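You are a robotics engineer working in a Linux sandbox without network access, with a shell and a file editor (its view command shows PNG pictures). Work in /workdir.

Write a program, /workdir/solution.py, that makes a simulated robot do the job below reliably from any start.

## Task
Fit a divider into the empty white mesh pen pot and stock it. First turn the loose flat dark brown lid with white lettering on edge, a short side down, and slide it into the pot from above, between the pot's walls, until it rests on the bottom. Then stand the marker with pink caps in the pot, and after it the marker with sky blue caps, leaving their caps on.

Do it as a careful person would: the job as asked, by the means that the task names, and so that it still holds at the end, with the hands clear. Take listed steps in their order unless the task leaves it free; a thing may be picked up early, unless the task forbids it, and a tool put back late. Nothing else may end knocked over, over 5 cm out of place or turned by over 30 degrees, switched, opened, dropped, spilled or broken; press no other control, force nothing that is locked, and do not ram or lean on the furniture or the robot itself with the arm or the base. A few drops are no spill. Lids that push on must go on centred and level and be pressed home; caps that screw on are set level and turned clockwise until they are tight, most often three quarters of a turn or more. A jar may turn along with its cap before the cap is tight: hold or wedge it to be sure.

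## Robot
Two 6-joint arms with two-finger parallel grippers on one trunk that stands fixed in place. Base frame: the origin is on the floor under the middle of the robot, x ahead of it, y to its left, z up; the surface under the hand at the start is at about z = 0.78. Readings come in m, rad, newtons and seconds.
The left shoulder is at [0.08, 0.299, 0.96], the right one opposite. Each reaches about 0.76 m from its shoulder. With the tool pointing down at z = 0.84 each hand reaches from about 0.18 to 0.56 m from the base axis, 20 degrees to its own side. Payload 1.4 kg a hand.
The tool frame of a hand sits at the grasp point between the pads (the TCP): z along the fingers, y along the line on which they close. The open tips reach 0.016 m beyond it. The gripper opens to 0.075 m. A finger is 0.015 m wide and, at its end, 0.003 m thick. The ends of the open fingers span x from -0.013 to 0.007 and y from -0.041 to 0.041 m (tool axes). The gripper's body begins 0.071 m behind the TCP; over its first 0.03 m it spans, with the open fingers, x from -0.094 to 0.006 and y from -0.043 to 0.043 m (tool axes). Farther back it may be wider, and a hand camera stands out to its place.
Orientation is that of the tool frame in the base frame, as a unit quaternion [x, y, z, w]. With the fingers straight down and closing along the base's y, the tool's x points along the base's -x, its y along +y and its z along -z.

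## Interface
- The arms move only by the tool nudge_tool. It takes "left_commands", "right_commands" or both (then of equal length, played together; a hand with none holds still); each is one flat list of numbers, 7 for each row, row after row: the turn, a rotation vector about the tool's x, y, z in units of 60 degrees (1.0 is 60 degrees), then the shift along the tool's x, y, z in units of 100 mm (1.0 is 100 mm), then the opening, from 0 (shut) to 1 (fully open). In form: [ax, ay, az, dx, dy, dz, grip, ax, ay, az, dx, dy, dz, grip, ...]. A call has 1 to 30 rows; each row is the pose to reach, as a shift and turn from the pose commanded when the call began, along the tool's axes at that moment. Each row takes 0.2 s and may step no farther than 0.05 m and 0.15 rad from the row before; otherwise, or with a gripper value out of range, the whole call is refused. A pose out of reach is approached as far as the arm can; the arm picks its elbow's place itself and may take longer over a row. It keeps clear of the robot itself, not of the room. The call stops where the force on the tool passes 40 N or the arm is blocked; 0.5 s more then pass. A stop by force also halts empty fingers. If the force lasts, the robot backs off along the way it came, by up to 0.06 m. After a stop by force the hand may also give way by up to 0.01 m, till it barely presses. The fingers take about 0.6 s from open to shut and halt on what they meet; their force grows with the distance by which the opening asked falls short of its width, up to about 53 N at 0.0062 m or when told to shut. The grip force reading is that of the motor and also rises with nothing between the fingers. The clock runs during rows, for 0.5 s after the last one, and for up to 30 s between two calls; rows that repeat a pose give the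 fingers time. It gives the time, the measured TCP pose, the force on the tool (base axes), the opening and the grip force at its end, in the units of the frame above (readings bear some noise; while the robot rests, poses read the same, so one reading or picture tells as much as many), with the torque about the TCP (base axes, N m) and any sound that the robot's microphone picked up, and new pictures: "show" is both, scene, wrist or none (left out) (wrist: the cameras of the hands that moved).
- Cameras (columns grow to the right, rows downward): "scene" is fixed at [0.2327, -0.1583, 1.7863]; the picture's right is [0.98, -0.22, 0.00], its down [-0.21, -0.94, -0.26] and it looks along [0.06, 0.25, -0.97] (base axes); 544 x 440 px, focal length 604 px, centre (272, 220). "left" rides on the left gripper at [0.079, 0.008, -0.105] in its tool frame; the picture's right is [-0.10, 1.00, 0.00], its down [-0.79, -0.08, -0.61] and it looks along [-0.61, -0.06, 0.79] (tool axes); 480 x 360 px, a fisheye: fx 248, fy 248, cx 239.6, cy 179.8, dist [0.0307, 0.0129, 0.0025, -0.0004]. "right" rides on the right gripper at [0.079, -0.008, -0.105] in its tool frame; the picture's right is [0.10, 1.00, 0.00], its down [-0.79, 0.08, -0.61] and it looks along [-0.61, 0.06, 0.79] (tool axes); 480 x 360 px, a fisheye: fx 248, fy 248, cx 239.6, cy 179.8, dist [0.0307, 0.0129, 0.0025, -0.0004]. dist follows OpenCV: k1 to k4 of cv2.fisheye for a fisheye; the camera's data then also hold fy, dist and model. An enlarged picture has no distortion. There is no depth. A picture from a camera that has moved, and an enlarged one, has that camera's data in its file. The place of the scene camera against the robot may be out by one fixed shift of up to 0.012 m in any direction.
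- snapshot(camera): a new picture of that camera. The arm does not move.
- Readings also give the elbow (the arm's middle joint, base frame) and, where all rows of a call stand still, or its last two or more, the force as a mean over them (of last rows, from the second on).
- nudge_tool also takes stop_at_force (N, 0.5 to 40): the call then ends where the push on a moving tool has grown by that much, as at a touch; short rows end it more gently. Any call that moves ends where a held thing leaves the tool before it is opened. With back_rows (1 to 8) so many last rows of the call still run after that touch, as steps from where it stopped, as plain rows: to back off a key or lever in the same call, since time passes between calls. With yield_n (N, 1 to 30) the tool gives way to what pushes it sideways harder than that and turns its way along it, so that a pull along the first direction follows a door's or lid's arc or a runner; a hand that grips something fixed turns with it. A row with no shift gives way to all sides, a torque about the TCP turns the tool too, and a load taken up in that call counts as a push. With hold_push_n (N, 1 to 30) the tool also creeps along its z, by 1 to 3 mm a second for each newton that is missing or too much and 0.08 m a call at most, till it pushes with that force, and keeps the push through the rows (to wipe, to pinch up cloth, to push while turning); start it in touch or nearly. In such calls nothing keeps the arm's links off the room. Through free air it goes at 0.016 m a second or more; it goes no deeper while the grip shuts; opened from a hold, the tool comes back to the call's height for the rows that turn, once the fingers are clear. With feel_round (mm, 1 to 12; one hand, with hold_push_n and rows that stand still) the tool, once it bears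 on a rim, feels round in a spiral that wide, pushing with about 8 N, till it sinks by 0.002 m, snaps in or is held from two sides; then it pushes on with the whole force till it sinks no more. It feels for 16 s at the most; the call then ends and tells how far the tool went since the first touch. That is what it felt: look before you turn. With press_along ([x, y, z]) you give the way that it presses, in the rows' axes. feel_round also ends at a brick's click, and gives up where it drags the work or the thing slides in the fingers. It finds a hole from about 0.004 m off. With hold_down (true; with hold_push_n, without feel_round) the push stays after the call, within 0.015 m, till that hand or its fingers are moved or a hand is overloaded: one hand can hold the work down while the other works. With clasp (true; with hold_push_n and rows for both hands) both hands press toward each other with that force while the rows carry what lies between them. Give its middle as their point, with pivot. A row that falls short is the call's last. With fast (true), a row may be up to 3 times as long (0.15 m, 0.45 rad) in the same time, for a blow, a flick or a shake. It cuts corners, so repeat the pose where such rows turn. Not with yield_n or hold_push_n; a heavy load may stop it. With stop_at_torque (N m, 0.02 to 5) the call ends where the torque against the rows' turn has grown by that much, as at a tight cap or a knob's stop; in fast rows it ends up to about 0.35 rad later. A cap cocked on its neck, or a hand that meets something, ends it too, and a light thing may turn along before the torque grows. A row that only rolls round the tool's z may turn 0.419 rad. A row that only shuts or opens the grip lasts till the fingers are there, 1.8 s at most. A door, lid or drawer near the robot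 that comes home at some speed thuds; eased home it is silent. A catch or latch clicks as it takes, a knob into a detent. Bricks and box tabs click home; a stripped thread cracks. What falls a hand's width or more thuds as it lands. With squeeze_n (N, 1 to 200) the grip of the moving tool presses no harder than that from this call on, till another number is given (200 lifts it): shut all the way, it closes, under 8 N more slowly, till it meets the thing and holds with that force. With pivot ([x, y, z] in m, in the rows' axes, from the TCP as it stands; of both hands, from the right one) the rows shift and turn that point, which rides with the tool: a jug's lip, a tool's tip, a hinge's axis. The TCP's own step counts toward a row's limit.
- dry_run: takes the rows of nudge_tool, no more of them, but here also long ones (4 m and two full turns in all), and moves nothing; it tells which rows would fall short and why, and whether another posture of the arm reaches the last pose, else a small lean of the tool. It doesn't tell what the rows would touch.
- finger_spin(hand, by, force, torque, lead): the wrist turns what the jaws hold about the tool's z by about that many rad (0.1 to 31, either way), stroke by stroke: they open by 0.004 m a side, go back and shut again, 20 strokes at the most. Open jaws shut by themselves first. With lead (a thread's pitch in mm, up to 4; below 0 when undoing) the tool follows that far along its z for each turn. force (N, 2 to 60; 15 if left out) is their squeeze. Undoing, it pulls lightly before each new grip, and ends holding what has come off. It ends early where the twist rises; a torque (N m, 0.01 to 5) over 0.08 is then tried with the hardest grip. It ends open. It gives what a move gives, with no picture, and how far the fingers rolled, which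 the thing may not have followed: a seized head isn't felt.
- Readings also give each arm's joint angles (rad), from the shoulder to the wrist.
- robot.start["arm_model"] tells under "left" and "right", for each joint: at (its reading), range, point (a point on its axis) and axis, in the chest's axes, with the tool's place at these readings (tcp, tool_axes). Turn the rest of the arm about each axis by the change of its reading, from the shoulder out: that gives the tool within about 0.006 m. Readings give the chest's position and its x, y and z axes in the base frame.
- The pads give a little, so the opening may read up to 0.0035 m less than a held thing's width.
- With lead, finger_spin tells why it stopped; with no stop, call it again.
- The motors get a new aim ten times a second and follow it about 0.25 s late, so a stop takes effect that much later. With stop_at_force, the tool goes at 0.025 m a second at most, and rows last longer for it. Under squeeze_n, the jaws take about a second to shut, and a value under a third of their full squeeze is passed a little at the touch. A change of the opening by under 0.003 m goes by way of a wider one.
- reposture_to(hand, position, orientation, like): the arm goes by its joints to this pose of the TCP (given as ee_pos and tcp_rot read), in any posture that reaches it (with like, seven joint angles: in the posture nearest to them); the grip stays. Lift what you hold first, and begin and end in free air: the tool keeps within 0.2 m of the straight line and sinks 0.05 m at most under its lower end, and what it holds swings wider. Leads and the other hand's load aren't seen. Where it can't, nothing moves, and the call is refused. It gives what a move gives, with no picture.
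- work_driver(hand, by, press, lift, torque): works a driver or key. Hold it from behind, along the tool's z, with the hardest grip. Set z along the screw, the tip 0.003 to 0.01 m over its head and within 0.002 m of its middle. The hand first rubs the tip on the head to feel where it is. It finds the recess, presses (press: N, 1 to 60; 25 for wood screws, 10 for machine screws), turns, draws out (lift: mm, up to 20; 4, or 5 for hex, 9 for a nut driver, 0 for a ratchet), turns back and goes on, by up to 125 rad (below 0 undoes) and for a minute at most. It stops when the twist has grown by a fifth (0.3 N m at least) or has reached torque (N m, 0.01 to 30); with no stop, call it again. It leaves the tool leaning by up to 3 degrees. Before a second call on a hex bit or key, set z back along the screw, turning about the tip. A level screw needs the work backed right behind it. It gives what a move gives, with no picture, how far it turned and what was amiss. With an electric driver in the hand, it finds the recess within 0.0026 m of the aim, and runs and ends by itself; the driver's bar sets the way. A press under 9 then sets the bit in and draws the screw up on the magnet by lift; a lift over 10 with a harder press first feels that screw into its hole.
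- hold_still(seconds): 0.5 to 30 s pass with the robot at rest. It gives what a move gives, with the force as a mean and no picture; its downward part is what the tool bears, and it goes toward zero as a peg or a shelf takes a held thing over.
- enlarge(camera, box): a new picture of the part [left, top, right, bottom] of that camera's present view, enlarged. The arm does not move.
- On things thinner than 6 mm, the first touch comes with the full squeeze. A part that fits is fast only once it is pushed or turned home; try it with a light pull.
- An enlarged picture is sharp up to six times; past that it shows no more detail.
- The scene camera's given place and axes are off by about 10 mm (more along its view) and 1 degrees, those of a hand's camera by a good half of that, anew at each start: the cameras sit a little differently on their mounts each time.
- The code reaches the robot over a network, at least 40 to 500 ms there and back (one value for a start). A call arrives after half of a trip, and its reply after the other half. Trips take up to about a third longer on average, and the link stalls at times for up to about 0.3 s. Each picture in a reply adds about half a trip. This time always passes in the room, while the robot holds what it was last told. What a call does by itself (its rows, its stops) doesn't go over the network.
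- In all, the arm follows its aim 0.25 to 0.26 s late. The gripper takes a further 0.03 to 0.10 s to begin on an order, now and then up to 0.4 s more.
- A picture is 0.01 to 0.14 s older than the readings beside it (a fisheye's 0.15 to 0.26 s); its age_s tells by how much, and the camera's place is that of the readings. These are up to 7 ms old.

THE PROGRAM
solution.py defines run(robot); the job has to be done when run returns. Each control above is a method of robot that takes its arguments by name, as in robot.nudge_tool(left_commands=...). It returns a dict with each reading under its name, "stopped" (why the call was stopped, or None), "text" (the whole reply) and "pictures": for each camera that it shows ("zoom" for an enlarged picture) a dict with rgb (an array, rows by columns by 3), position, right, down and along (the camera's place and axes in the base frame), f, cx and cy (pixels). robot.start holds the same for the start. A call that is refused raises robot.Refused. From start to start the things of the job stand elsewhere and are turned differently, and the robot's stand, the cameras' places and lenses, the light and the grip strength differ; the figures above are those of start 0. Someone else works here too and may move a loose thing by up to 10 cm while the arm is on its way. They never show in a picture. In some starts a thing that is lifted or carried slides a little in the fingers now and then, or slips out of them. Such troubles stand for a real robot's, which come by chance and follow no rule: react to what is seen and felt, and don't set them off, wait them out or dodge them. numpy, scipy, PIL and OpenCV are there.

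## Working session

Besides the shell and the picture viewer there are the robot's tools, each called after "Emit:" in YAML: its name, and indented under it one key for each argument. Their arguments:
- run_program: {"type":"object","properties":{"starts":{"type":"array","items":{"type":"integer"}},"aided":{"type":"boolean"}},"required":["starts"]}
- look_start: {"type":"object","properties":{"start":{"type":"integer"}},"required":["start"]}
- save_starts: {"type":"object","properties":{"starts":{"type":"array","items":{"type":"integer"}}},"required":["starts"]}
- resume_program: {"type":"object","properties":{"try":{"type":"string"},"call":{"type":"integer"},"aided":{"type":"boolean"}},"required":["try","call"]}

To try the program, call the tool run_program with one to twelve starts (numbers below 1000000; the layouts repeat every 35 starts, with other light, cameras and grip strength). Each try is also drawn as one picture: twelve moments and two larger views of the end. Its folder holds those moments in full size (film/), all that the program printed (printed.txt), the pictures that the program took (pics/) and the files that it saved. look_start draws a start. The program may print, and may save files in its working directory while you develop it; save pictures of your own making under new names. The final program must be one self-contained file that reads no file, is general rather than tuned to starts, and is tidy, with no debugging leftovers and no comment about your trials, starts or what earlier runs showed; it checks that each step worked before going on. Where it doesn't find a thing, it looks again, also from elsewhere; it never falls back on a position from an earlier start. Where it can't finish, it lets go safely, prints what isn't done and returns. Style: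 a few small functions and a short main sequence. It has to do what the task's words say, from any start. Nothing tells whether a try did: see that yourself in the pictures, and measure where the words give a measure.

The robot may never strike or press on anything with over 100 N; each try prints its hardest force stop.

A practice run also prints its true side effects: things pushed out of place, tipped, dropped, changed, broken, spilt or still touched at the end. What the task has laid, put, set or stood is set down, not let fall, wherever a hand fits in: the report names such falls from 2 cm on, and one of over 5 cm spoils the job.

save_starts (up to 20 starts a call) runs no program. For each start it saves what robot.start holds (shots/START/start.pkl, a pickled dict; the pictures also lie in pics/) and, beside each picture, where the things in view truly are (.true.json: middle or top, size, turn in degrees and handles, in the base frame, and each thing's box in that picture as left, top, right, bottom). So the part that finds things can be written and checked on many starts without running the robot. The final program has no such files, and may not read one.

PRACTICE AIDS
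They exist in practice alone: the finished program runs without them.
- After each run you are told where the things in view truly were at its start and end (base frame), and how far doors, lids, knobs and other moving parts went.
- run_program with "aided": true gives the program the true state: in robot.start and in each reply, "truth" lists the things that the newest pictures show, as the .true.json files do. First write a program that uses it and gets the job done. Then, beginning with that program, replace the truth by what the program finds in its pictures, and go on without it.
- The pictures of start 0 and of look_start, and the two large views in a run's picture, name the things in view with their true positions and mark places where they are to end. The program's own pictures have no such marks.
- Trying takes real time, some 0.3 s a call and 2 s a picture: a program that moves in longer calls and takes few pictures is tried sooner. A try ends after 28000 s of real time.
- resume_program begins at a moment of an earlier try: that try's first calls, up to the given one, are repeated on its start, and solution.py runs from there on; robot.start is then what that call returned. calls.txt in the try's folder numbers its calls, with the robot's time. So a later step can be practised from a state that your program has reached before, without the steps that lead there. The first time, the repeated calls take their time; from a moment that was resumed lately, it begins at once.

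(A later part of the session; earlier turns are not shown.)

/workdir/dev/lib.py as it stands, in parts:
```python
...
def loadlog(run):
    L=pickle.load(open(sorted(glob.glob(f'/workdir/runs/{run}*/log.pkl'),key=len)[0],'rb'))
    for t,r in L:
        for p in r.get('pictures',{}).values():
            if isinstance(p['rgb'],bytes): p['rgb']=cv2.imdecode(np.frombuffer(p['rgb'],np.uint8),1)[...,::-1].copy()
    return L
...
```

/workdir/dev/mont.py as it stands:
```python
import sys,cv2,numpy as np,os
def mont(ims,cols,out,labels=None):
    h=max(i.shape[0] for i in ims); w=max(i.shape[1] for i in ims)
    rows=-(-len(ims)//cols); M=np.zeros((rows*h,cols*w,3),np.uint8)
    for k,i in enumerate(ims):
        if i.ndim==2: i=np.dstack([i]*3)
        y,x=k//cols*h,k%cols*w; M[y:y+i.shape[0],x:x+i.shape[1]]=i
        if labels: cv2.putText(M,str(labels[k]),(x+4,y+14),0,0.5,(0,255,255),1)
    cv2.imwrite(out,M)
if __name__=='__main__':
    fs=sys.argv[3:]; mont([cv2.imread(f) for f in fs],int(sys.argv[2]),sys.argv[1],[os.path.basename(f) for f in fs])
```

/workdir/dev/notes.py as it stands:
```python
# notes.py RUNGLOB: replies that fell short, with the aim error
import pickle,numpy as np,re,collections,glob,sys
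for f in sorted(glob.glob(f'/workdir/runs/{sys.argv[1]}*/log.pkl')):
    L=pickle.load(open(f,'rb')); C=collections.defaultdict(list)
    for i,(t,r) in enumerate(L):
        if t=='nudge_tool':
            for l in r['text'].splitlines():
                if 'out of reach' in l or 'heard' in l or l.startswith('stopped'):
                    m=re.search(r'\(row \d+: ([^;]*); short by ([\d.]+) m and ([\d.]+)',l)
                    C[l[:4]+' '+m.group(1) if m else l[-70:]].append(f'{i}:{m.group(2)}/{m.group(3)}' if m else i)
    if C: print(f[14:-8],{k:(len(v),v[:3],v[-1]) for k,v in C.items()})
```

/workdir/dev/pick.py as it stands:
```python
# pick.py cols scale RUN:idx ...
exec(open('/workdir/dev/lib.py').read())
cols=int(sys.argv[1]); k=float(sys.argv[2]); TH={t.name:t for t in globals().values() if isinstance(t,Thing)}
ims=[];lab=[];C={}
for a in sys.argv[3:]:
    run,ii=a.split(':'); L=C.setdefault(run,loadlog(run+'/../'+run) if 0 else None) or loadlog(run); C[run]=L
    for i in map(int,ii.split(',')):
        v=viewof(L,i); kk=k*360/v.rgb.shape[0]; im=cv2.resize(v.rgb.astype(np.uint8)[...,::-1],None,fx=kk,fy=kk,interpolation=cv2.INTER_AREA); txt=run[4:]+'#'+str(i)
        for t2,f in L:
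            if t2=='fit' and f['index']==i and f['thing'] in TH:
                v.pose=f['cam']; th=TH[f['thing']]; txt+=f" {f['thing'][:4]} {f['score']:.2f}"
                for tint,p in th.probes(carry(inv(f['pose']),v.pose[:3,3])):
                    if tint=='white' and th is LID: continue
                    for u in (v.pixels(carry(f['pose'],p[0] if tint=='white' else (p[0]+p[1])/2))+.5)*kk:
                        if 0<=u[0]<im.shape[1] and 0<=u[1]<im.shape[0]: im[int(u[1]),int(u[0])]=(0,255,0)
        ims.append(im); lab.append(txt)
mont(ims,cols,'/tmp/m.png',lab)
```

View /workdir/runs/014_start18/film.png

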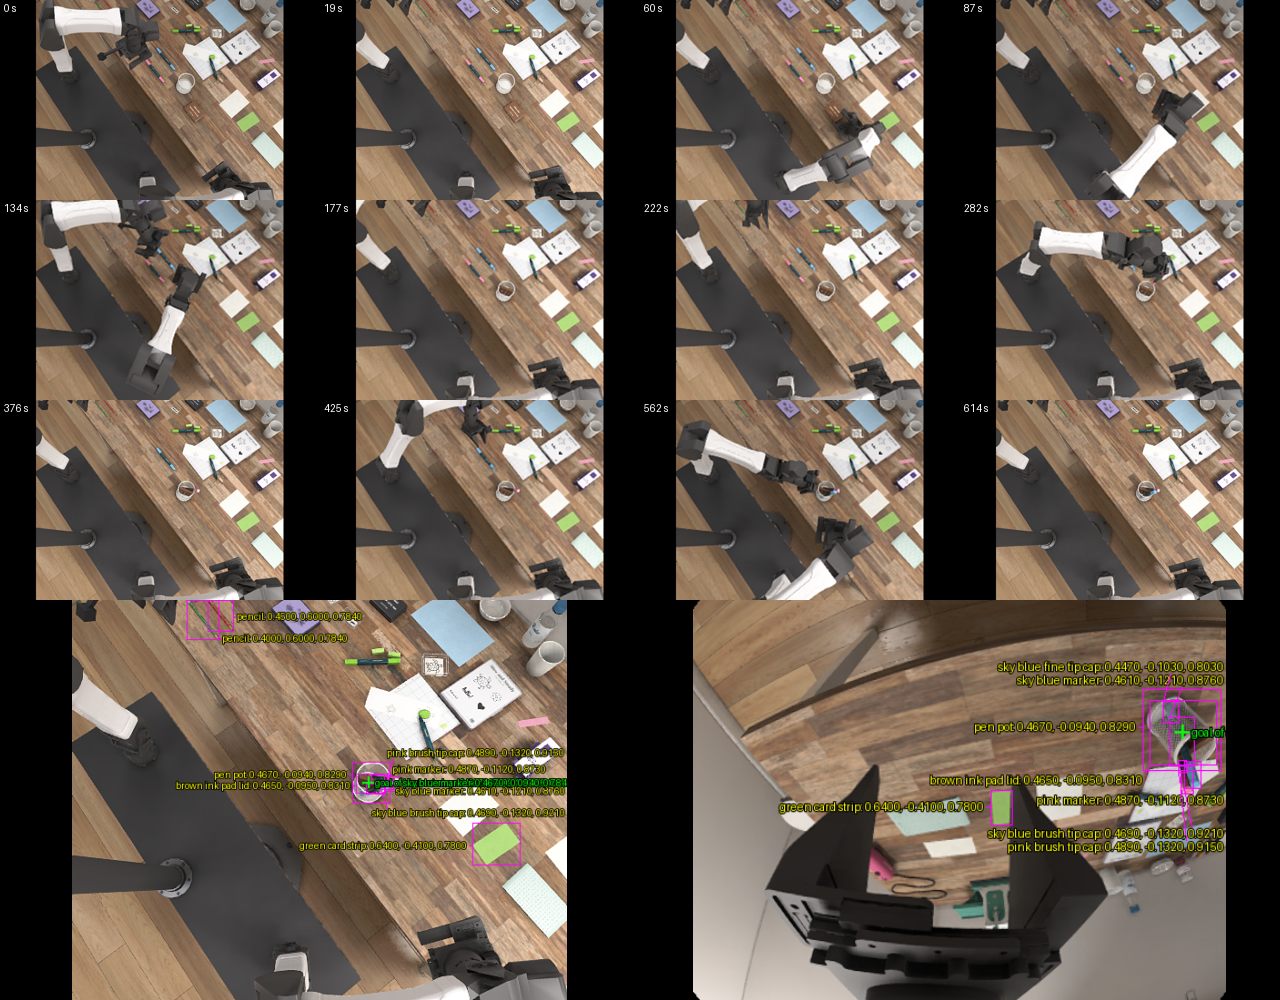

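```bash
cd /workdir && python - <<'E'
exec(open('/workdir/dev/lib.py').read())
L=loadlog('014_start18')
for i in range(100,114):
    t,r=L[i]
    if t in('nudge_tool',):
        print(i,t,r.get('time'), r.get('right_ee_pos'), r.get('right_ft_force'), r.get('right_finger_gap'))
        print('    ',[(x['name'][-7:],x.get('centre'),x.get('tilt'),x.get('foot_top_z')) for x in r.get('truth',[]) if x['name'] in('pen pot','brown ink pad lid') and 'centre' in x])
    if t=='look': print(r['true'][:3,3]*1000, r['true'][:3,:3].round(2).tolist(), r['held'][:3,3]*1000)
print(np.array(L[111][1]['args']['right_commands']).reshape(-1,7)[:,:6]*[60,60,60,100,100,100])
E
```

```text
[469.4 -76.  915.2] [[-0.46, -0.48, 0.75], [-0.25, 0.88, 0.41], [-0.85, 0.0, -0.53]] [30.3 -0.2 32.6]
101 nudge_tool 147.6 [0.4841, -0.058, 0.9085] [0.4, 1.0, 1.8] 0.0674
     [('pad lid', [0.494, -0.06, 0.859], 89, [0.811, 0.906]), ('pen pot', [0.493, -0.063, 0.829], 0, [0.78, 0.878])]
[469.4 -75.5 901.6] [[-0.46, -0.48, 0.75], [-0.25, 0.88, 0.41], [-0.85, 0.0, -0.52]] [30.3 -0.2 32.6]
105 nudge_tool 151.5 [0.4844, -0.058, 0.8996] [0.4, -0.6, 3.1] 0.0674
     [('pad lid', [0.495, -0.06, 0.85], 89, [0.803, 0.897]), ('pen pot', [0.493, -0.062, 0.829], 0, [0.78, 0.878])]
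107 nudge_tool 152.7 [0.4842, -0.0574, 0.8996] [-3.5, -2.1, 0.4] 0.0674
     [('pad lid', [0.495, -0.059, 0.85], 89, [0.803, 0.897]), ('pen pot', [0.493, -0.062, 0.829], 0, [0.78, 0.878])]
109 nudge_tool 154.3 [0.4843, -0.0561, 0.8978] [-2.4, -1.7, 0.8] 0.0749
     [('pad lid', [0.496, -0.061, 0.831], 90, [0.784, 0.878]), ('pen pot', [0.494, -0.064, 0.829], 0, [0.78, 0.878])]
111 nudge_tool 157.2 [0.4333, -0.0851, 0.9337] [3.2, 1.5, 0.0] 0.0749
     [('pad lid', [0.469, -0.093, 0.831], 90, [0.784, 0.878]), ('pen pot', [0.467, -0.094, 0.829], 0, [0.78, 0.878])]
113 nudge_tool 164.0 [0.4338, -0.3042, 0.9941] [-3.7, 1.2, -2.7] 0.0749
     [('pad lid', [0.469, -0.093, 0.831], 90, [0.784, 0.878]), ('pen pot', [0.467, -0.094, 0.829], 0, [0.78, 0.878])]
[[  0.1  -0.2  -0.1  -1.   -0.4  -5.7]
 [  0.2  -0.4  -0.2  -1.9  -0.7 -11.5]
 [  0.2  -0.4  -0.2  -2.   -0.8 -19.2]
 [  0.2  -0.4  -0.2  -2.1  -0.9 -27. ]
 [  0.2  -0.4  -0.2  -2.1  -1.  -34.7]
 [  0.2  -0.4  -0.2  -2.2  -1.1 -42.5]
 [  0.2  -0.4  -0.2  -2.3  -1.2 -50.3]
 [  0.2  -0.4  -0.2  -2.3  -1.3 -58. ]
 [  0.2  -0.4  -0.2  -2.4  -1.4 -65.8]
 [  0.2  -0.4  -0.2  -2.5  -1.5 -73.5]
 [  0.2  -0.4  -0.2  -2.5  -1.5 -73.5]]
```

View /tmp/m.png

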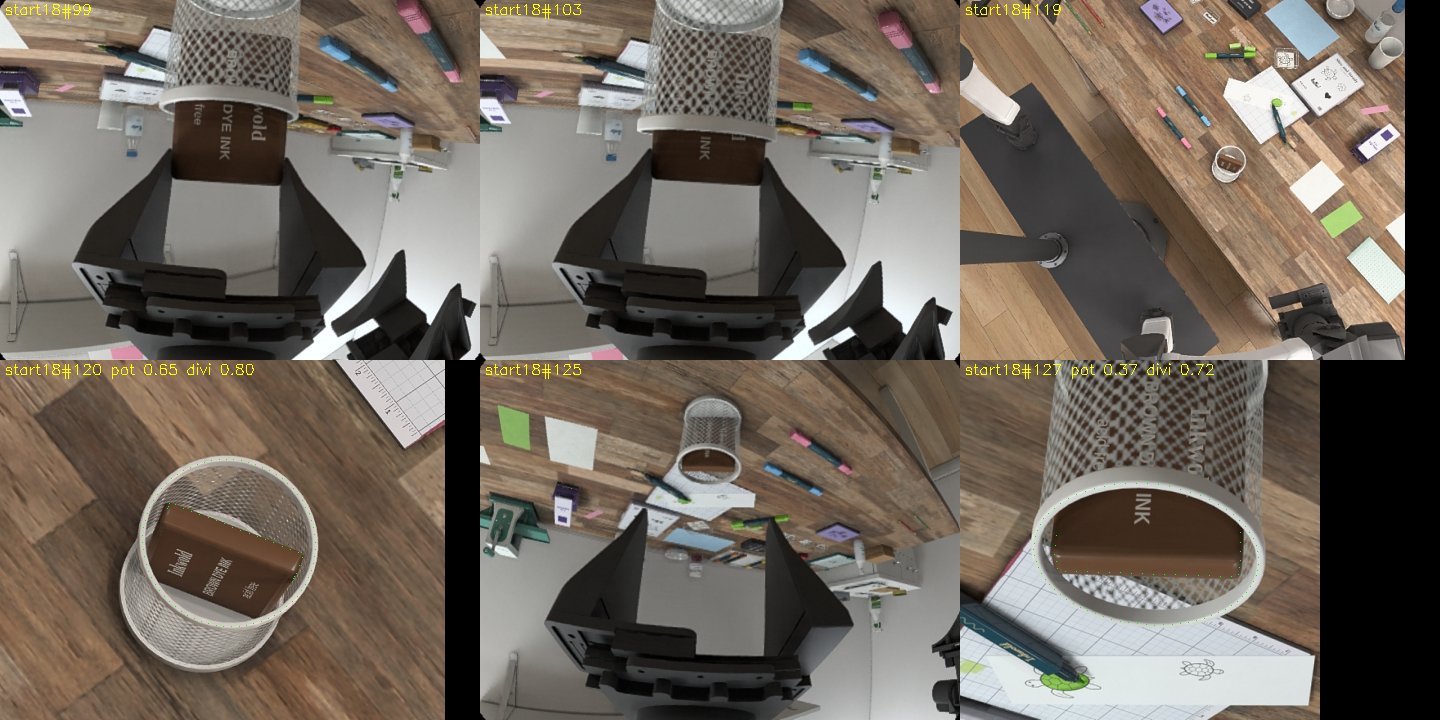

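```bash
cd /workdir && cat > solution.py <<'E'
import numpy as np
def run(robot):
    def rep(r):
        print(r.get('time'), r.get('right_ee_pos'), r.get('right_ft_force'), [(x['name'][-7:],x.get('centre'),x.get('tilt'),x.get('foot_top_z')) for x in r.get('truth',[]) if x['name'] in('pen pot','brown ink pad lid') and 'centre' in x])
    rep(robot.snapshot(camera='right'))
    robot.enlarge(camera='right', box=[140,80,340,230])
    robot.enlarge(camera='left', box=[140,20,340,200])
    rep(robot.nudge_tool(right_commands=[0,0,0,-0.019,-0.007,-0.115,1]*2, show='wrist'))
    for k in range(7):
        rep(robot.nudge_tool(right_commands=[0,0,0,0,0,-0.078,1]*2, show='wrist'))
E
```

```text
(no output)
```

Emit:
resume_program:
  try: "014_start18"
  call: 58
  aided: true

```text
start 18: the program ran to its end; ended at 164 s after 11 calls; force stops 0; side effects: none; picture: runs/015_start18/film.png
truly, at the start (base frame, m): brown ink pad lid middle [0.45, -0.2, 0.786], turned -90.0 degrees; pen pot top [0.493, -0.062, 0.784], turned -48.0 degrees; pink marker middle [0.42, 0.115, 0.787], turned 0.0 degrees; sky blue marker middle [0.51, 0.135, 0.787], turned 0.0 degrees; pink brush tip cap middle [0.42, 0.162, 0.787], turned 0.0 degrees; pink fine tip cap middle [0.42, 0.038, 0.787], turned 180.0 degrees; sky blue brush tip cap middle [0.51, 0.182, 0.787], turned 0.0 degrees; sky blue fine tip cap middle [0.51, 0.058, 0.787], turned 180.0 degrees; pen pot middle [0.493, -0.062, 0.829], turned -48.0 degrees; dark green fine tip cap middle [0.659, 0.222, 0.787], turned 54.0 degrees; dotted embossing plate middle [0.625, -0.575, 0.783], turned -88.0 degrees; green card strip middle [0.64, -0.41, 0.78]
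truly, at the end (base frame, m): brown ink pad lid middle [0.496, -0.062, 0.831], turned -143.0 degrees; pen pot top [0.493, -0.063, 0.784], turned -46.0 degrees; pink marker middle [0.42, 0.115, 0.787], turned 0.0 degrees; sky blue marker middle [0.51, 0.135, 0.787], turned 0.0 degrees; pen pot middle [0.493, -0.063, 0.829], turned -46.0 degrees; pink fine tip cap middle [0.42, 0.038, 0.787], turned 180.0 degrees; sky blue fine tip cap middle [0.51, 0.058, 0.787], turned 180.0 degrees; pink brush tip cap middle [0.42, 0.162, 0.787], turned 0.0 degrees; sky blue brush tip cap middle [0.51, 0.182, 0.787], turned 0.0 degrees; light green marker middle [0.676, -0.096, 0.79], turned 157.0 degrees; grid paper pad middle [0.696, -0.008, 0.782], turned -92.0 degrees; turtle card strip middle [0.692, 0.025, 0.784]; white card panel middle [0.648, -0.295, 0.78]; dark green fine tip cap middle [0.659, 0.222, 0.787], turned 54.0 degrees; dark green marker middle [0.722, 0.178, 0.787], turned -126.0 degrees; light green fine tip cap middle [0.742, 0.203, 0.787], turned 61.0 degrees
truly, parts that move: spray button slides from 0 (shut) to 6 (open) mm: -0 at the start, -0 to -0 on the way, -0 at the end
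None None None [('pad lid', [0.496, -0.062, 0.831], 90, [0.784, 0.878]), ('pen pot', [0.493, -0.063, 0.829], 0, [0.78, 0.878])]
154.5 [0.4798, -0.0596, 0.9006] [2.5, 1.7, -1.5] [('pad lid', [0.496, -0.062, 0.831], 90, [0.784, 0.878]), ('pen pot', [0.493, -0.063, 0.829], 0, [0.78, 0.878])]
155.8 [0.4741, -0.0623, 0.9053] [3.0, 0.1, -1.3] [('pad lid', [0.496, -0.062, 0.831], 90, [0.784, 0.878]), ('pen pot', [0.493, -0.063, 0.829], 0, [0.78, 0.878])]
157.0 [0.4683, -0.0658, 0.909] [3.1, 1.9, -1.3] [('pad lid', [0.496, -0.062, 0.831], 90, [0.784, 0.878]), ('pen pot', [0.493, -0.063, 0.829], 0, [0.78, 0.878])]
158.3 [0.463, -0.0687, 0.913] [2.7, 1.4, -1.9] [('pad lid', [0.496, -0.062, 0.831], 90, [0.784, 0.878]), ('pen pot', [0.493, -0.063, 0.829], 0, [0.78, 0.878])]
159.6 [0.4567, -0.0723, 0.9172] [3.7, 0.7, -0.9] [('pad lid', [0.496, -0.062, 0.831], 90, [0.784, 0.878]), ('pen pot', [0.493, -0.063, 0.829], 0, [0.78, 0.878])]
160.8 [0.4509, -0.0753, 0.9212] [3.9, 1.8, 0.1] [('pad lid', [0.496, -0.062, 0.831], 90, [0.784, 0.878]), ('pen pot', [0.493, -0.063, 0.829], 0, [0.78, 0.878])]
162.1 [0.4445, -0.079, 0.9259] [3.3, 1.2, -0.9] [('pad lid', [0.496, -0.062, 0.831], 90, [0.784, 0.878]), ('pen pot', [0.493, -0.063, 0.829], 0, [0.78, 0.878])]
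163.3 [0.439, -0.0818, 0.9295] [2.9, 0.9, -0.8] [('pad lid', [0.496, -0.062, 0.831], 90, [0.784, 0.878]), ('pen pot', [0.493, -0.063, 0.829], 0, [0.78, 0.878])]
```

```bash
cd /workdir && python - <<'E'
exec(open('/workdir/dev/lib.py').read())
L=loadlog('014_start18')
rows=L[111][1]['args']['right_commands']
open('solution.py','w').write(f'''
import numpy as np
def run(robot):
    def rep(r):
        print(r.get('time'), r.get('right_ee_pos'), r.get('right_ft_force'), [(x['name'][-7:],x.get('centre'),x.get('tilt'),x.get('foot_top_z')) for x in r.get('truth',[]) if x['name'] in('pen pot','brown ink pad lid') and 'centre' in x])
    rep(robot.start)
    rep(robot.nudge_tool(right_commands={rows}, show='wrist'))
''')
E
```

```text
(no output)
```

Emit:
resume_program:
  try: "014_start18"
  call: 58
  aided: true

```text
start 18: the program ran to its end; ended at 156 s after 1 calls; force stops 0; side effects: none; picture: runs/016_start18/film.png
truly, at the start (base frame, m): brown ink pad lid middle [0.45, -0.2, 0.786], turned -90.0 degrees; pen pot top [0.493, -0.062, 0.784], turned -48.0 degrees; pink marker middle [0.42, 0.115, 0.787], turned 0.0 degrees; sky blue marker middle [0.51, 0.135, 0.787], turned 0.0 degrees; pink brush tip cap middle [0.42, 0.162, 0.787], turned 0.0 degrees; pink fine tip cap middle [0.42, 0.038, 0.787], turned 180.0 degrees; sky blue brush tip cap middle [0.51, 0.182, 0.787], turned 0.0 degrees; sky blue fine tip cap middle [0.51, 0.058, 0.787], turned 180.0 degrees; pen pot middle [0.493, -0.062, 0.829], turned -48.0 degrees; dark green fine tip cap middle [0.659, 0.222, 0.787], turned 54.0 degrees; dotted embossing plate middle [0.625, -0.575, 0.783], turned -88.0 degrees; green card strip middle [0.64, -0.41, 0.78]
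truly, at the end (base frame, m): brown ink pad lid middle [0.496, -0.062, 0.831], turned -143.0 degrees; pen pot top [0.493, -0.063, 0.784], turned -46.0 degrees; pink marker middle [0.42, 0.115, 0.787], turned 0.0 degrees; sky blue marker middle [0.51, 0.135, 0.787], turned 0.0 degrees; pen pot middle [0.493, -0.063, 0.829], turned -46.0 degrees; pink fine tip cap middle [0.42, 0.038, 0.787], turned 180.0 degrees; sky blue fine tip cap middle [0.51, 0.058, 0.787], turned 180.0 degrees; pink brush tip cap middle [0.42, 0.162, 0.787], turned 0.0 degrees; sky blue brush tip cap middle [0.51, 0.182, 0.787], turned 0.0 degrees; light green marker middle [0.676, -0.096, 0.79], turned 157.0 degrees; grid paper pad middle [0.696, -0.008, 0.782], turned -92.0 degrees; turtle card strip middle [0.692, 0.025, 0.784]; white card panel middle [0.648, -0.295, 0.78]; dark green fine tip cap middle [0.659, 0.222, 0.787], turned 54.0 degrees; dark green marker middle [0.722, 0.178, 0.787], turned -126.0 degrees; light green fine tip cap middle [0.742, 0.203, 0.787], turned 61.0 degrees
152.4 [0.485, -0.058, 0.9001] [-0.2, -0.1, 0.1] [('pad lid', [0.496, -0.062, 0.831], 90, [0.784, 0.878]), ('pen pot', [0.493, -0.063, 0.829], 0, [0.78, 0.878])]
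155.3 [0.4341, -0.0858, 0.9346] [3.0, 1.5, -0.4] [('pad lid', [0.496, -0.062, 0.831], 90, [0.784, 0.878]), ('pen pot', [0.493, -0.063, 0.829], 0, [0.78, 0.878])]
```

Emit:
resume_program:
  try: "014_start18"
  call: 59
  aided: true

```text
start 18: the program ran to its end; ended at 158 s after 1 calls; force stops 0; side effects: none; picture: runs/017_start18/film.png
truly, at the start (base frame, m): brown ink pad lid middle [0.45, -0.2, 0.786], turned -90.0 degrees; pen pot top [0.493, -0.062, 0.784], turned -48.0 degrees; pink marker middle [0.42, 0.115, 0.787], turned 0.0 degrees; sky blue marker middle [0.51, 0.135, 0.787], turned 0.0 degrees; pink brush tip cap middle [0.42, 0.162, 0.787], turned 0.0 degrees; pink fine tip cap middle [0.42, 0.038, 0.787], turned 180.0 degrees; sky blue brush tip cap middle [0.51, 0.182, 0.787], turned 0.0 degrees; sky blue fine tip cap middle [0.51, 0.058, 0.787], turned 180.0 degrees; pen pot middle [0.493, -0.062, 0.829], turned -48.0 degrees; dark green fine tip cap middle [0.659, 0.222, 0.787], turned 54.0 degrees; dotted embossing plate middle [0.625, -0.575, 0.783], turned -88.0 degrees; green card strip middle [0.64, -0.41, 0.78]
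truly, at the end (base frame, m): brown ink pad lid middle [0.496, -0.062, 0.831], turned -143.0 degrees; pen pot top [0.493, -0.063, 0.784], turned -47.0 degrees; pink marker middle [0.42, 0.115, 0.787], turned 0.0 degrees; sky blue marker middle [0.51, 0.135, 0.787], turned 0.0 degrees; pen pot middle [0.493, -0.063, 0.829], turned -47.0 degrees; pink brush tip cap middle [0.42, 0.162, 0.787], turned 0.0 degrees; pink fine tip cap middle [0.42, 0.038, 0.787], turned 180.0 degrees; sky blue brush tip cap middle [0.51, 0.182, 0.787], turned 0.0 degrees; sky blue fine tip cap middle [0.51, 0.058, 0.787], turned 180.0 degrees; dark green fine tip cap middle [0.659, 0.222, 0.787], turned 54.0 degrees; light green marker middle [0.676, -0.096, 0.79], turned 157.0 degrees; turtle card strip middle [0.692, 0.025, 0.784]; white card panel middle [0.648, -0.295, 0.78]; dark green marker middle [0.722, 0.178, 0.787], turned -126.0 degrees; grid paper pad middle [0.696, -0.008, 0.782], turned -92.0 degrees; light green fine tip cap middle [0.742, 0.203, 0.787], turned 61.0 degrees
155.3 [0.4341, -0.0848, 0.9344] [4.2, 2.4, -0.1] [('pad lid', [0.496, -0.062, 0.831], 90, [0.784, 0.878]), ('pen pot', [0.493, -0.063, 0.829], 0, [0.78, 0.878])]
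158.2 [0.3786, -0.1158, 0.9747] [3.0, 0.0, 0.4] [('pad lid', [0.496, -0.062, 0.831], 90, [0.784, 0.878]), ('pen pot', [0.493, -0.063, 0.829], 0, [0.78, 0.878])]
```

```bash
cd /workdir && cat > dev/mk_drag.py <<'E'
exec(open('/workdir/dev/lib.py').read())
L=loadlog('014_start18')
rows=L[111][1]['args']['right_commands']
sink,side,rise=map(float,sys.argv[1:4])
open('solution.py','w').write(f'''
import numpy as np
def run(robot):
    def rep(r):
        print(r.get('right_ee_pos'), r.get('right_ft_force'), r.get('right_finger_gap'), [(x.get('centre'),x.get('tilt')) for x in r.get('truth',[]) if x['name'] in('pen pot','brown ink pad lid') and 'centre' in x])
    down=np.array([.85,0,.52])
    rep(robot.nudge_tool(right_commands=[0,0,0,*(down*{sink}/100+[0,{side}/100,0]),0]*3, show='wrist'))
    rep(robot.nudge_tool(right_commands=[0,0,0,0,0,0,1]*3, show='wrist'))
    if {rise}: rep(robot.nudge_tool(right_commands=[0,0,0,*(-down*{rise}/100),1]*2, show='wrist'))
    rep(robot.nudge_tool(right_commands={rows}, show='wrist'))
''')
E
python dev/mk_drag.py 5 1.5 0
```

```text
(no output)
```

Emit:
resume_program:
  try: "014_start18"
  call: 57
  aided: true

```text
start 18: the program ran to its end; ended at 157 s after 3 calls; force stops 0; side effects: none; picture: runs/018_start18/film.png
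truly, at the start (base frame, m): brown ink pad lid middle [0.45, -0.2, 0.786], turned -90.0 degrees; pen pot top [0.493, -0.062, 0.784], turned -48.0 degrees; pink marker middle [0.42, 0.115, 0.787], turned 0.0 degrees; sky blue marker middle [0.51, 0.135, 0.787], turned 0.0 degrees; pink brush tip cap middle [0.42, 0.162, 0.787], turned 0.0 degrees; pink fine tip cap middle [0.42, 0.038, 0.787], turned 180.0 degrees; sky blue brush tip cap middle [0.51, 0.182, 0.787], turned 0.0 degrees; sky blue fine tip cap middle [0.51, 0.058, 0.787], turned 180.0 degrees; pen pot middle [0.493, -0.062, 0.829], turned -48.0 degrees; dark green fine tip cap middle [0.659, 0.222, 0.787], turned 54.0 degrees; dotted embossing plate middle [0.625, -0.575, 0.783], turned -88.0 degrees; green card strip middle [0.64, -0.41, 0.78]
truly, at the end (base frame, m): brown ink pad lid middle [0.49, -0.065, 0.831], turned -151.0 degrees; pen pot top [0.487, -0.068, 0.784], turned -52.0 degrees; pink marker middle [0.42, 0.115, 0.787], turned 0.0 degrees; sky blue marker middle [0.51, 0.135, 0.787], turned 0.0 degrees; pen pot middle [0.487, -0.068, 0.829], turned -52.0 degrees; pink fine tip cap middle [0.42, 0.038, 0.787], turned 180.0 degrees; sky blue fine tip cap middle [0.51, 0.058, 0.787], turned 180.0 degrees; pink brush tip cap middle [0.42, 0.162, 0.787], turned 0.0 degrees; sky blue brush tip cap middle [0.51, 0.182, 0.787], turned 0.0 degrees; light green marker middle [0.676, -0.096, 0.79], turned 157.0 degrees; grid paper pad middle [0.696, -0.008, 0.782], turned -92.0 degrees; turtle card strip middle [0.692, 0.025, 0.784]; white card panel middle [0.648, -0.295, 0.78]; dark green fine tip cap middle [0.659, 0.222, 0.787], turned 54.0 degrees; dark green marker middle [0.722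, 0.178, 0.787], turned -126.0 degrees; light green fine tip cap middle [0.742, 0.203, 0.787], turned 61.0 degrees
truly, parts that move: spray button slides from 0 (shut) to 6 (open) mm: -0 at the start, -0 to -0 on the way, -0 at the end
[0.4864, -0.0552, 0.8992] [-2.9, -1.8, 2.2] 0.0675 [([0.498, -0.058, 0.847], 89), ([0.494, -0.061, 0.829], 0)]
[0.4868, -0.0555, 0.8997] [0.1, -0.4, 0.9] 0.0749 [([0.498, -0.062, 0.832], 90), ([0.495, -0.063, 0.829], 0)]
[0.4329, -0.0848, 0.9292] [3.1, 1.5, -0.7] 0.0749 [([0.49, -0.065, 0.831], 90), ([0.487, -0.068, 0.829], 0)]
```

```bash
cd /workdir && python dev/mk_drag.py 5 1.5 22; python dev/notes.py 014 | head -30; grep -c LAG runs/014_*/dbg.txt; grep -n -B14 -A6 "held up" runs/014_start16/dbg.txt | cut -c1-150
```

```text
runs/014_start14/dbg.txt:7
runs/014_start16/dbg.txt:30
runs/014_start18/dbg.txt:15
runs/014_start19/dbg.txt:24
runs/014_start20/dbg.txt:23
runs/014_start21/dbg.txt:16
44-  LAG right [-3.6  1.2 -1.7  1.2 -1.6 -1.2]
45-  LAG right [-2.8  0.7 -1.5  1.5 -1.8 -1.3]
46-  move right t=137.6 calls 3 left [-0.7  0.2 -1.7] [-0.1  0.4  0. ] F [0.3, -0.3, -1.4]
47-  look #91 call 49 right True corr [-0.1 -0.1  0.4] [0.1 0.  0.2] tcp [450.6   2.7 987.5] gap 0.0677
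48-      TRUE brown ink pad lid [0.454, 0.017, 0.94] yaw -42.0 tilt 88 [0.887, 0.993]
49-  look #93 call 50 left True corr [-0.1 -0.1 -0.2] [ 0. -0.  0.] tcp [ 346.4  194.1 1013.6] gap 0.0749
50-    fit pot #95 0.51 moved [ 0.7 -3.9  0.   0.   0.   0. ] at [450.6  18.  878. ]
51-    fit lid #91 0.92 moved [ 0.  -0.   0.   0.  -0.1 -0. ] at [452.4  17.4 940.6]
52-  LAG right [-0.7  0.6  2.5 -4.2 -0.2 -0.6]
53-  move right t=146.4 calls 1 left [-0.5  0.1  0. ] [0.2 0.6 0.1] F [0.4, 0.4, 2.0]
54-  move right t=147.9 calls 1 left [-0.6  1.6  0.4] [-0.1 -0.1  0.1] F [-0.5, 1.1, 1.7]
55-  move right t=149.3 calls 1 left [1.4 2.7 4.8] [-0.3 -1.  -0.1] F [0.2, 0.2, 4.5]
56-  LAG right [-0.1  1.8  3.   9.   4.1 -5.5]
57-  move right t=152.2 calls 1 left [ 4.9 11.4 20.5] [-1.3 -4.5  0.9] F [-0.1, 0.9, 4.4]
58:== TROUBLE in put_in the right hand was held up on its way
59-  LAG right [-6.2 -0.2  7.5 -6.3 -6.9 -2.7]
60-    fit pot #113 0.48 moved [ 0.8 -0.2  0.   0.   0.   0. ] at [454.8  23.8 878. ]
61-== put_in call 61
62-  look #118 call 64 right True corr [-2.5 -0.2  9.2] [-1.7 -0.1  0.4] tcp [ 435.8 -155.8 1021.4] gap 0.0676
63-      TRUE brown ink pad lid [0.432, -0.158, 0.969] yaw 35.0 tilt 71 [0.922, 1.016]
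64-      TRUE pen pot [0.455, 0.022, 0.829] yaw 116.0 tilt 0 [0.78, 0.878]
```

Emit:
resume_program:
  try: "014_start18"
  call: 57
  aided: true

```text
start 18: the program ran to its end; ended at 157 s after 4 calls; force stops 0; side effects: none; picture: runs/019_start18/film.png
truly, at the start (base frame, m): brown ink pad lid middle [0.45, -0.2, 0.786], turned -90.0 degrees; pen pot top [0.493, -0.062, 0.784], turned -48.0 degrees; pink marker middle [0.42, 0.115, 0.787], turned 0.0 degrees; sky blue marker middle [0.51, 0.135, 0.787], turned 0.0 degrees; pink brush tip cap middle [0.42, 0.162, 0.787], turned 0.0 degrees; pink fine tip cap middle [0.42, 0.038, 0.787], turned 180.0 degrees; sky blue brush tip cap middle [0.51, 0.182, 0.787], turned 0.0 degrees; sky blue fine tip cap middle [0.51, 0.058, 0.787], turned 180.0 degrees; pen pot middle [0.493, -0.062, 0.829], turned -48.0 degrees; dark green fine tip cap middle [0.659, 0.222, 0.787], turned 54.0 degrees; dotted embossing plate middle [0.625, -0.575, 0.783], turned -88.0 degrees; green card strip middle [0.64, -0.41, 0.78]
truly, at the end (base frame, m): brown ink pad lid middle [0.498, -0.06, 0.831], turned -147.0 degrees; pen pot top [0.495, -0.063, 0.784], turned -49.0 degrees; pink marker middle [0.42, 0.115, 0.787], turned 0.0 degrees; sky blue marker middle [0.51, 0.135, 0.787], turned 0.0 degrees; pen pot middle [0.495, -0.063, 0.829], turned -49.0 degrees; pink fine tip cap middle [0.42, 0.038, 0.787], turned 180.0 degrees; pink brush tip cap middle [0.42, 0.162, 0.787], turned 0.0 degrees; sky blue fine tip cap middle [0.51, 0.058, 0.787], turned 180.0 degrees; sky blue brush tip cap middle [0.51, 0.182, 0.787], turned 0.0 degrees; light green marker middle [0.676, -0.096, 0.79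], turned 157.0 degrees; grid paper pad middle [0.696, -0.008, 0.782], turned -92.0 degrees; turtle card strip middle [0.692, 0.025, 0.784]; white card panel middle [0.648, -0.295, 0.78]; dark green fine tip cap middle [0.659, 0.222, 0.787], turned 54.0 degrees; dark green marker middle [0.722, 0.178, 0.787], turned -126.0 degrees; light green fine tip cap middle [0.742, 0.203, 0.787], turned 61.0 degrees
[0.4864, -0.0552, 0.8992] [-2.9, -1.8, 2.2] 0.0675 [([0.498, -0.058, 0.847], 89), ([0.494, -0.061, 0.829], 0)]
[0.4866, -0.0543, 0.8994] [-1.5, -1.4, 1.2] 0.0746 [([0.498, -0.06, 0.831], 90), ([0.495, -0.063, 0.829], 0)]
[0.4828, -0.0566, 0.903] [-0.4, -0.9, -3.9] 0.0746 [([0.498, -0.06, 0.831], 90), ([0.495, -0.063, 0.829], 0)]
[0.4325, -0.0837, 0.9522] [4.1, 0.6, -0.3] 0.0746 [([0.498, -0.06, 0.831], 90), ([0.495, -0.063, 0.829], 0)]
```

```bash
cd /workdir && sed -n 24,84p runs/014_start16/dbg.txt | cut -c1-140 | sed 's/ \+/ /g'; python dev/pick.py 3 1.0 014_start16:59,61,69,73,91,95
```

```text
 LAG right [ 4.4 -1.1 0.2 -0.7 1. 2.8]
 move right t=68.4 calls 1 left [-2.3 -3.5 -2.3] [0. 0.2 0.3] F [2.5, -2.4, -0.5]
 move right t=69.9 calls 1 left [-0.4 0.4 3.1] [-0.3 0.2 0. ] F [-3.0, -2.1, 4.4]
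 look #47 call 27 right True corr [ 0.4 -3.5 -0.3] [-0. -0.4 0.2] tcp [ 400.6 -194. 798.4] gap 0.0749
 fit lid #47 0.90 moved [ 0. -0. -0. 0. 0. 0.1] at [ 401. -148.8 785.5]
== put_in call 28
 look #57 call 32 right True corr [-1.4 -6.9 -4.6] [-3.5 3.6 -1. ] tcp [ 427.9 -161.6 1003.5] gap 0.0677
 TRUE brown ink pad lid [0.416, -0.17, 0.957] yaw 40.0 tilt 58 [0.913, 1.001]
 fit pot #59 0.41 moved [1.9 2.1 0. 0. 0. 0. ] at [449.9 21.9 878. ]
 look #67 call 38 right True corr [ 7.7 -0.4 -12.7] [ 1.1 0.4 -1.6] tcp [ 444.8 16.8 1003.8] gap 0.0677
 TRUE brown ink pad lid [0.456, 0.023, 0.958] yaw -176.0 tilt 93 [0.91, 1.007]
 look #69 call 39 left True corr [-0.8 10.3 2. ] [ 0.3 0.4 -0.6] tcp [ 346.7 194.4 1013.9] gap 0.0749
 fit pot #71 0.56 moved [ 0.5 -3.9 0. 0. 0. 0. ] at [450.4 18. 878. ]
 fit lid #67 0.91 moved [-4.3 1.8 -2. -0.2 -4.1 -0.2] at [456.9 25.1 956.9]
 move right t=126.3 calls 2 left [-0.1 0.2 -0. ] [0.2 0. 0.1] F [1.0, 2.0, -0.2]
 look #78 call 43 right True corr [-5.1 0.7 2.2] [ 0.8 -0.1 0.8] tcp [445.7 3. 990.9] gap 0.0677
 TRUE brown ink pad lid [0.45, 0.017, 0.943] yaw -48.0 tilt 89 [0.89, 0.997]
 look #80 call 44 left True corr [-0.2 -0.2 -0.1] [ 0. -0. 0.] tcp [ 346.5 194.2 1013.8] gap 0.0749
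 fit pot #82 0.53 moved [ 0.8 -3.9 0. 0. 0. 0. ] at [450.7 18. 878. ]
 fit lid #78 0.91 moved [ 0.1 0. 0.2 0. -0.6 -0.1] at [448.4 18.2 944.2]
 LAG right [-3.6 1.2 -1.7 1.2 -1.6 -1.2]
 LAG right [-2.8 0.7 -1.5 1.5 -1.8 -1.3]
 move right t=137.6 calls 3 left [-0.7 0.2 -1.7] [-0.1 0.4 0. ] F [0.3, -0.3, -1.4]
 look #91 call 49 right True corr [-0.1 -0.1 0.4] [0.1 0. 0.2] tcp [450.6 2.7 987.5] gap 0.0677
 TRUE brown ink pad lid [0.454, 0.017, 0.94] yaw -42.0 tilt 88 [0.887, 0.993]
 look #93 call 50 left True corr [-0.1 -0.1 -0.2] [ 0. -0. 0.] tcp [ 346.4 194.1 1013.6] gap 0.0749
 fit pot #95 0.51 moved [ 0.7 -3.9 0. 0. 0. 0. ] at [450.6 18. 878. ]
 fit lid #91 0.92 moved [ 0. -0. 0. 0. -0.1 -0. ] at [452.4 17.4 940.6]
 LAG right [-0.7 0.6 2.5 -4.2 -0.2 -0.6]
 move right t=146.4 calls 1 left [-0.5 0.1 0. ] [0.2 0.6 0.1] F [0.4, 0.4, 2.0]
 move right t=147.9 calls 1 left [-0.6 1.6 0.4] [-0.1 -0.1 0.1] F [-0.5, 1.1, 1.7]
 move right t=149.3 calls 1 left [1.4 2.7 4.8] [-0.3 -1. -0.1] F [0.2, 0.2, 4.5]
 LAG right [-0.1 1.8 3. 9. 4.1 -5.5]
 move right t=152.2 calls 1 left [ 4.9 11.4 20.5] [-1.3 -4.5 0.9] F [-0.1, 0.9, 4.4]
== TROUBLE in put_in the right hand was held up on its way
 LAG right [-6.2 -0.2 7.5 -6.3 -6.9 -2.7]
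 fit pot #113 0.48 moved [ 0.8 -0.2 0. 0. 0. 0. ] at [454.8 23.8 878. ]
== put_in call 61
 look #118 call 64 right True corr [-2.5 -0.2 9.2] [-1.7 -0.1 0.4] tcp [ 435.8 -155.8 1021.4] gap 0.0676
 TRUE brown ink pad lid [0.432, -0.158, 0.969] yaw 35.0 tilt 71 [0.922, 1.016]
 TRUE pen pot [0.455, 0.022, 0.829] yaw 116.0 tilt 0 [0.78, 0.878]
 fit pot #120 0.40 moved [1.6 2. 0. 0. 0. 0. ] at [456.5 25.8 878. ]
 LAG left [ 2.2 0.2 -0.1 -1. 0.2 0.5]
 look #128 call 70 right True corr [ 6.1 -0.6 -10.5] [ 0.8 0.3 -1.3] tcp [ 455. 14.3 1005.6] gap 0.0673
 TRUE brown ink pad lid [0.468, 0.021, 0.952] yaw -162.0 tilt 94 [0.904, 1.0]
 look #130 call 71 left True corr [-0.9 10.3 3.1] [-0. -0.1 0. ] tcp [ 350.5 197.4 1016.2] gap 0.0749
 fit pot #132 0.54 moved [ 1. -3.7 0. 0. 0. 0. ] at [457.5 22. 878. ]
 fit lid #128 0.91 moved [-6.3 0.2 -5.9 -0.1 -7.1 -0.2] at [468. 23. 951.]
 LAG right [ 0.9 -1. 0.9 -4.1 -2.2 0.7]
 LAG right [ 0.7 -1.2 1.2 -2.4 -1.2 -0.3]
 move right t=219.4 calls 3 left [-0. -0.3 -1.1] [-0. 0.3 -0.1] F [0.9, 0.7, 0.6]
 look #141 call 76 right True corr [-4.1 -0.7 3.2] [ 0.9 -0.3 0.8] tcp [455.7 4.9 998.6] gap 0.0673
 TRUE brown ink pad lid [0.458, 0.02, 0.943] yaw -45.0 tilt 89 [0.89, 0.996]
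 look #143 call 77 left True corr [ 0. -0.3 -0.1] [ 0. -0. 0.] tcp [ 350.5 197.1 1016.1] gap 0.0749
 fit pot #145 0.54 moved [ 1.1 -3.7 0. 0. 0. 0. ] at [457.5 22. 878. ]
 fit lid #141 0.92 moved [-0.2 0. -0.3 0. -0.1 -0. ] at [456.4 20.5 943.9]
 move right t=230.3 calls 2 left [ 1.2 -0.7 -1. ] [ 0.4 -0. 0.2] F [-0.3, 0.6, -0.2]
 look #152 call 81 right True corr [ 0.5 -0.4 0.2] [-0. 0.1 0.2] tcp [461.3 4.7 995.9] gap 0.0673
 TRUE brown ink pad lid [0.464, 0.02, 0.94] yaw -44.0 tilt 89 [0.887, 0.993]
 look #154 call 82 left True corr [ 0.1 -0.1 -0. ] [0. 0. 0.] tcp [ 350.6 197. 1016.1] gap 0.0749
 fit pot #156 0.52 moved [ 1.1 -3.7 0. 0. 0. 0. ] at [457.5 22. 878. ]Traceback (most recent call last):
  File "/workdir/dev/pick.py", line 8, in <module>
    v=viewof(L,i); kk=k*360/v.rgb.shape[0]; im=cv2.resize(v.rgb.astype(np.uint8)[...,::-1],None,fx=kk,fy=kk,interpolation=cv2.INTER_AREA); txt=run[4:]+'#'+str(i)
  File "<string>", line 23, in viewof
IndexError: list index out of range
```

```bash
cd /workdir && python dev/pick.py 3 1.0 014_start16:57,59,69,71,91,95; python - <<'E'
exec(open('/workdir/dev/lib.py').read())
L=loadlog('014_start16')
for i in range(88,112):
    t,r=L[i]
    if t in('nudge_tool','snapshot'):
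        print(i,t,r.get('time'), r.get('right_ee_pos'),[(x.get('centre'),x.get('tilt'),x.get('foot_top_z')) for x in r.get('truth',[]) if x['name'] in('pen pot','brown ink pad lid') and 'centre' in x])
E
head -14 runs/014_start16/dbg.txt | cut -c1-130| sed 's/ \+/ /g'
```

```text
89 nudge_tool 137.6 [0.4476, 0.0084, 1.0026] [([0.454, 0.017, 0.94], 88, [0.887, 0.993]), ([0.448, 0.018, 0.829], 0, [0.78, 0.878])]
91 snapshot None None [([0.454, 0.017, 0.94], 88, [0.887, 0.993]), ([0.448, 0.018, 0.829], 0, [0.78, 0.878])]
93 snapshot None None [([0.454, 0.017, 0.94], 88, [0.887, 0.993]), ([0.448, 0.018, 0.829], 0, [0.78, 0.878])]
98 nudge_tool 146.4 [0.4479, 0.0085, 0.9889] [([0.455, 0.016, 0.927], 88, [0.874, 0.98]), ([0.448, 0.018, 0.829], 0, [0.78, 0.878])]
100 nudge_tool 147.9 [0.4517, 0.0054, 0.9853] [([0.458, 0.014, 0.923], 89, [0.87, 0.977]), ([0.448, 0.018, 0.829], 0, [0.78, 0.878])]
102 nudge_tool 149.3 [0.4524, 0.008, 0.9787] [([0.461, 0.016, 0.917], 90, [0.864, 0.97]), ([0.451, 0.018, 0.829], 0, [0.78, 0.878])]
104 nudge_tool 152.2 [0.4433, 0.0319, 0.9865] [([0.461, 0.035, 0.925], 93, [0.877, 0.972]), ([0.455, 0.026, 0.833], 7, [0.778, 0.888])]
106 nudge_tool 159.1 [0.4527, -0.266, 1.0808] [([0.456, -0.269, 1.019], 79, [0.969, 1.069]), ([0.455, 0.022, 0.829], 0, [0.78, 0.878])]
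107 nudge_tool 165.9 [0.2656, -0.4444, 1.0772] [([0.242, -0.426, 1.032], 44, [0.996, 1.069]), ([0.455, 0.022, 0.829], 0, [0.78, 0.878])]
109 nudge_tool 172.8 [0.2655, -0.4445, 1.0771] [([0.241, -0.426, 1.032], 44, [0.996, 1.069])]
110 nudge_tool 175.4 [0.2655, -0.4445, 1.0771] [([0.241, -0.426, 1.032], 44, [0.996, 1.069])]
 fit fingers #0 0.61 moved [-2.8 -6.8 -0.6 0.2 0.1 -0.2] at [ 314.4 -127.1 976.3]
 fit fingers #0 0.59 moved [-3.5 -0.1 10.3 -0.4 0.3 0.5] at [299.7 151.3 965.3]
 fit lid #16 0.92 moved [-1.1 0.7 0. 0. 0. -0.4] at [ 400.7 -148.9 785.7]
 fit lid #16 0.93 moved [0. 0. 0. 0. 0. 0.1] at [ 400.7 -148.9 785.7] size 0.9929
 fit pot #20 0.47 moved [-0. -0.2 0. 0. 0. 0. ] at [448. 19.8 878. ]
== fetch lid call 14
 fit lid #23 0.93 moved [-1.1 0.7 0. 0. 0. -0.3] at [ 400.7 -148.9 785.7]
== pick_up lid call 16
 LAG right [ 0.3 1.9 -2.3 1.5 -0.7 -0.4]
 look #30 call 20 right True corr [2.2 2.4 0.4] [2.5 0.5 0.7] tcp [ 400.2 -215.1 898.1] gap 0.075
 TRUE brown ink pad lid [0.4, -0.15, 0.786] yaw -90.0 tilt 0 [0.78, 0.791]
 TRUE pink marker [0.37, 0.165, 0.787] yaw 0.0 tilt 90 [0.78, 0.793]
 TRUE sky blue marker [0.46, 0.185, 0.787] yaw 0.0 tilt 90 [0.78, 0.793]
 TRUE pen pot [0.448, 0.018, 0.829] yaw 127.0 tilt 0 [0.78, 0.878]
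```

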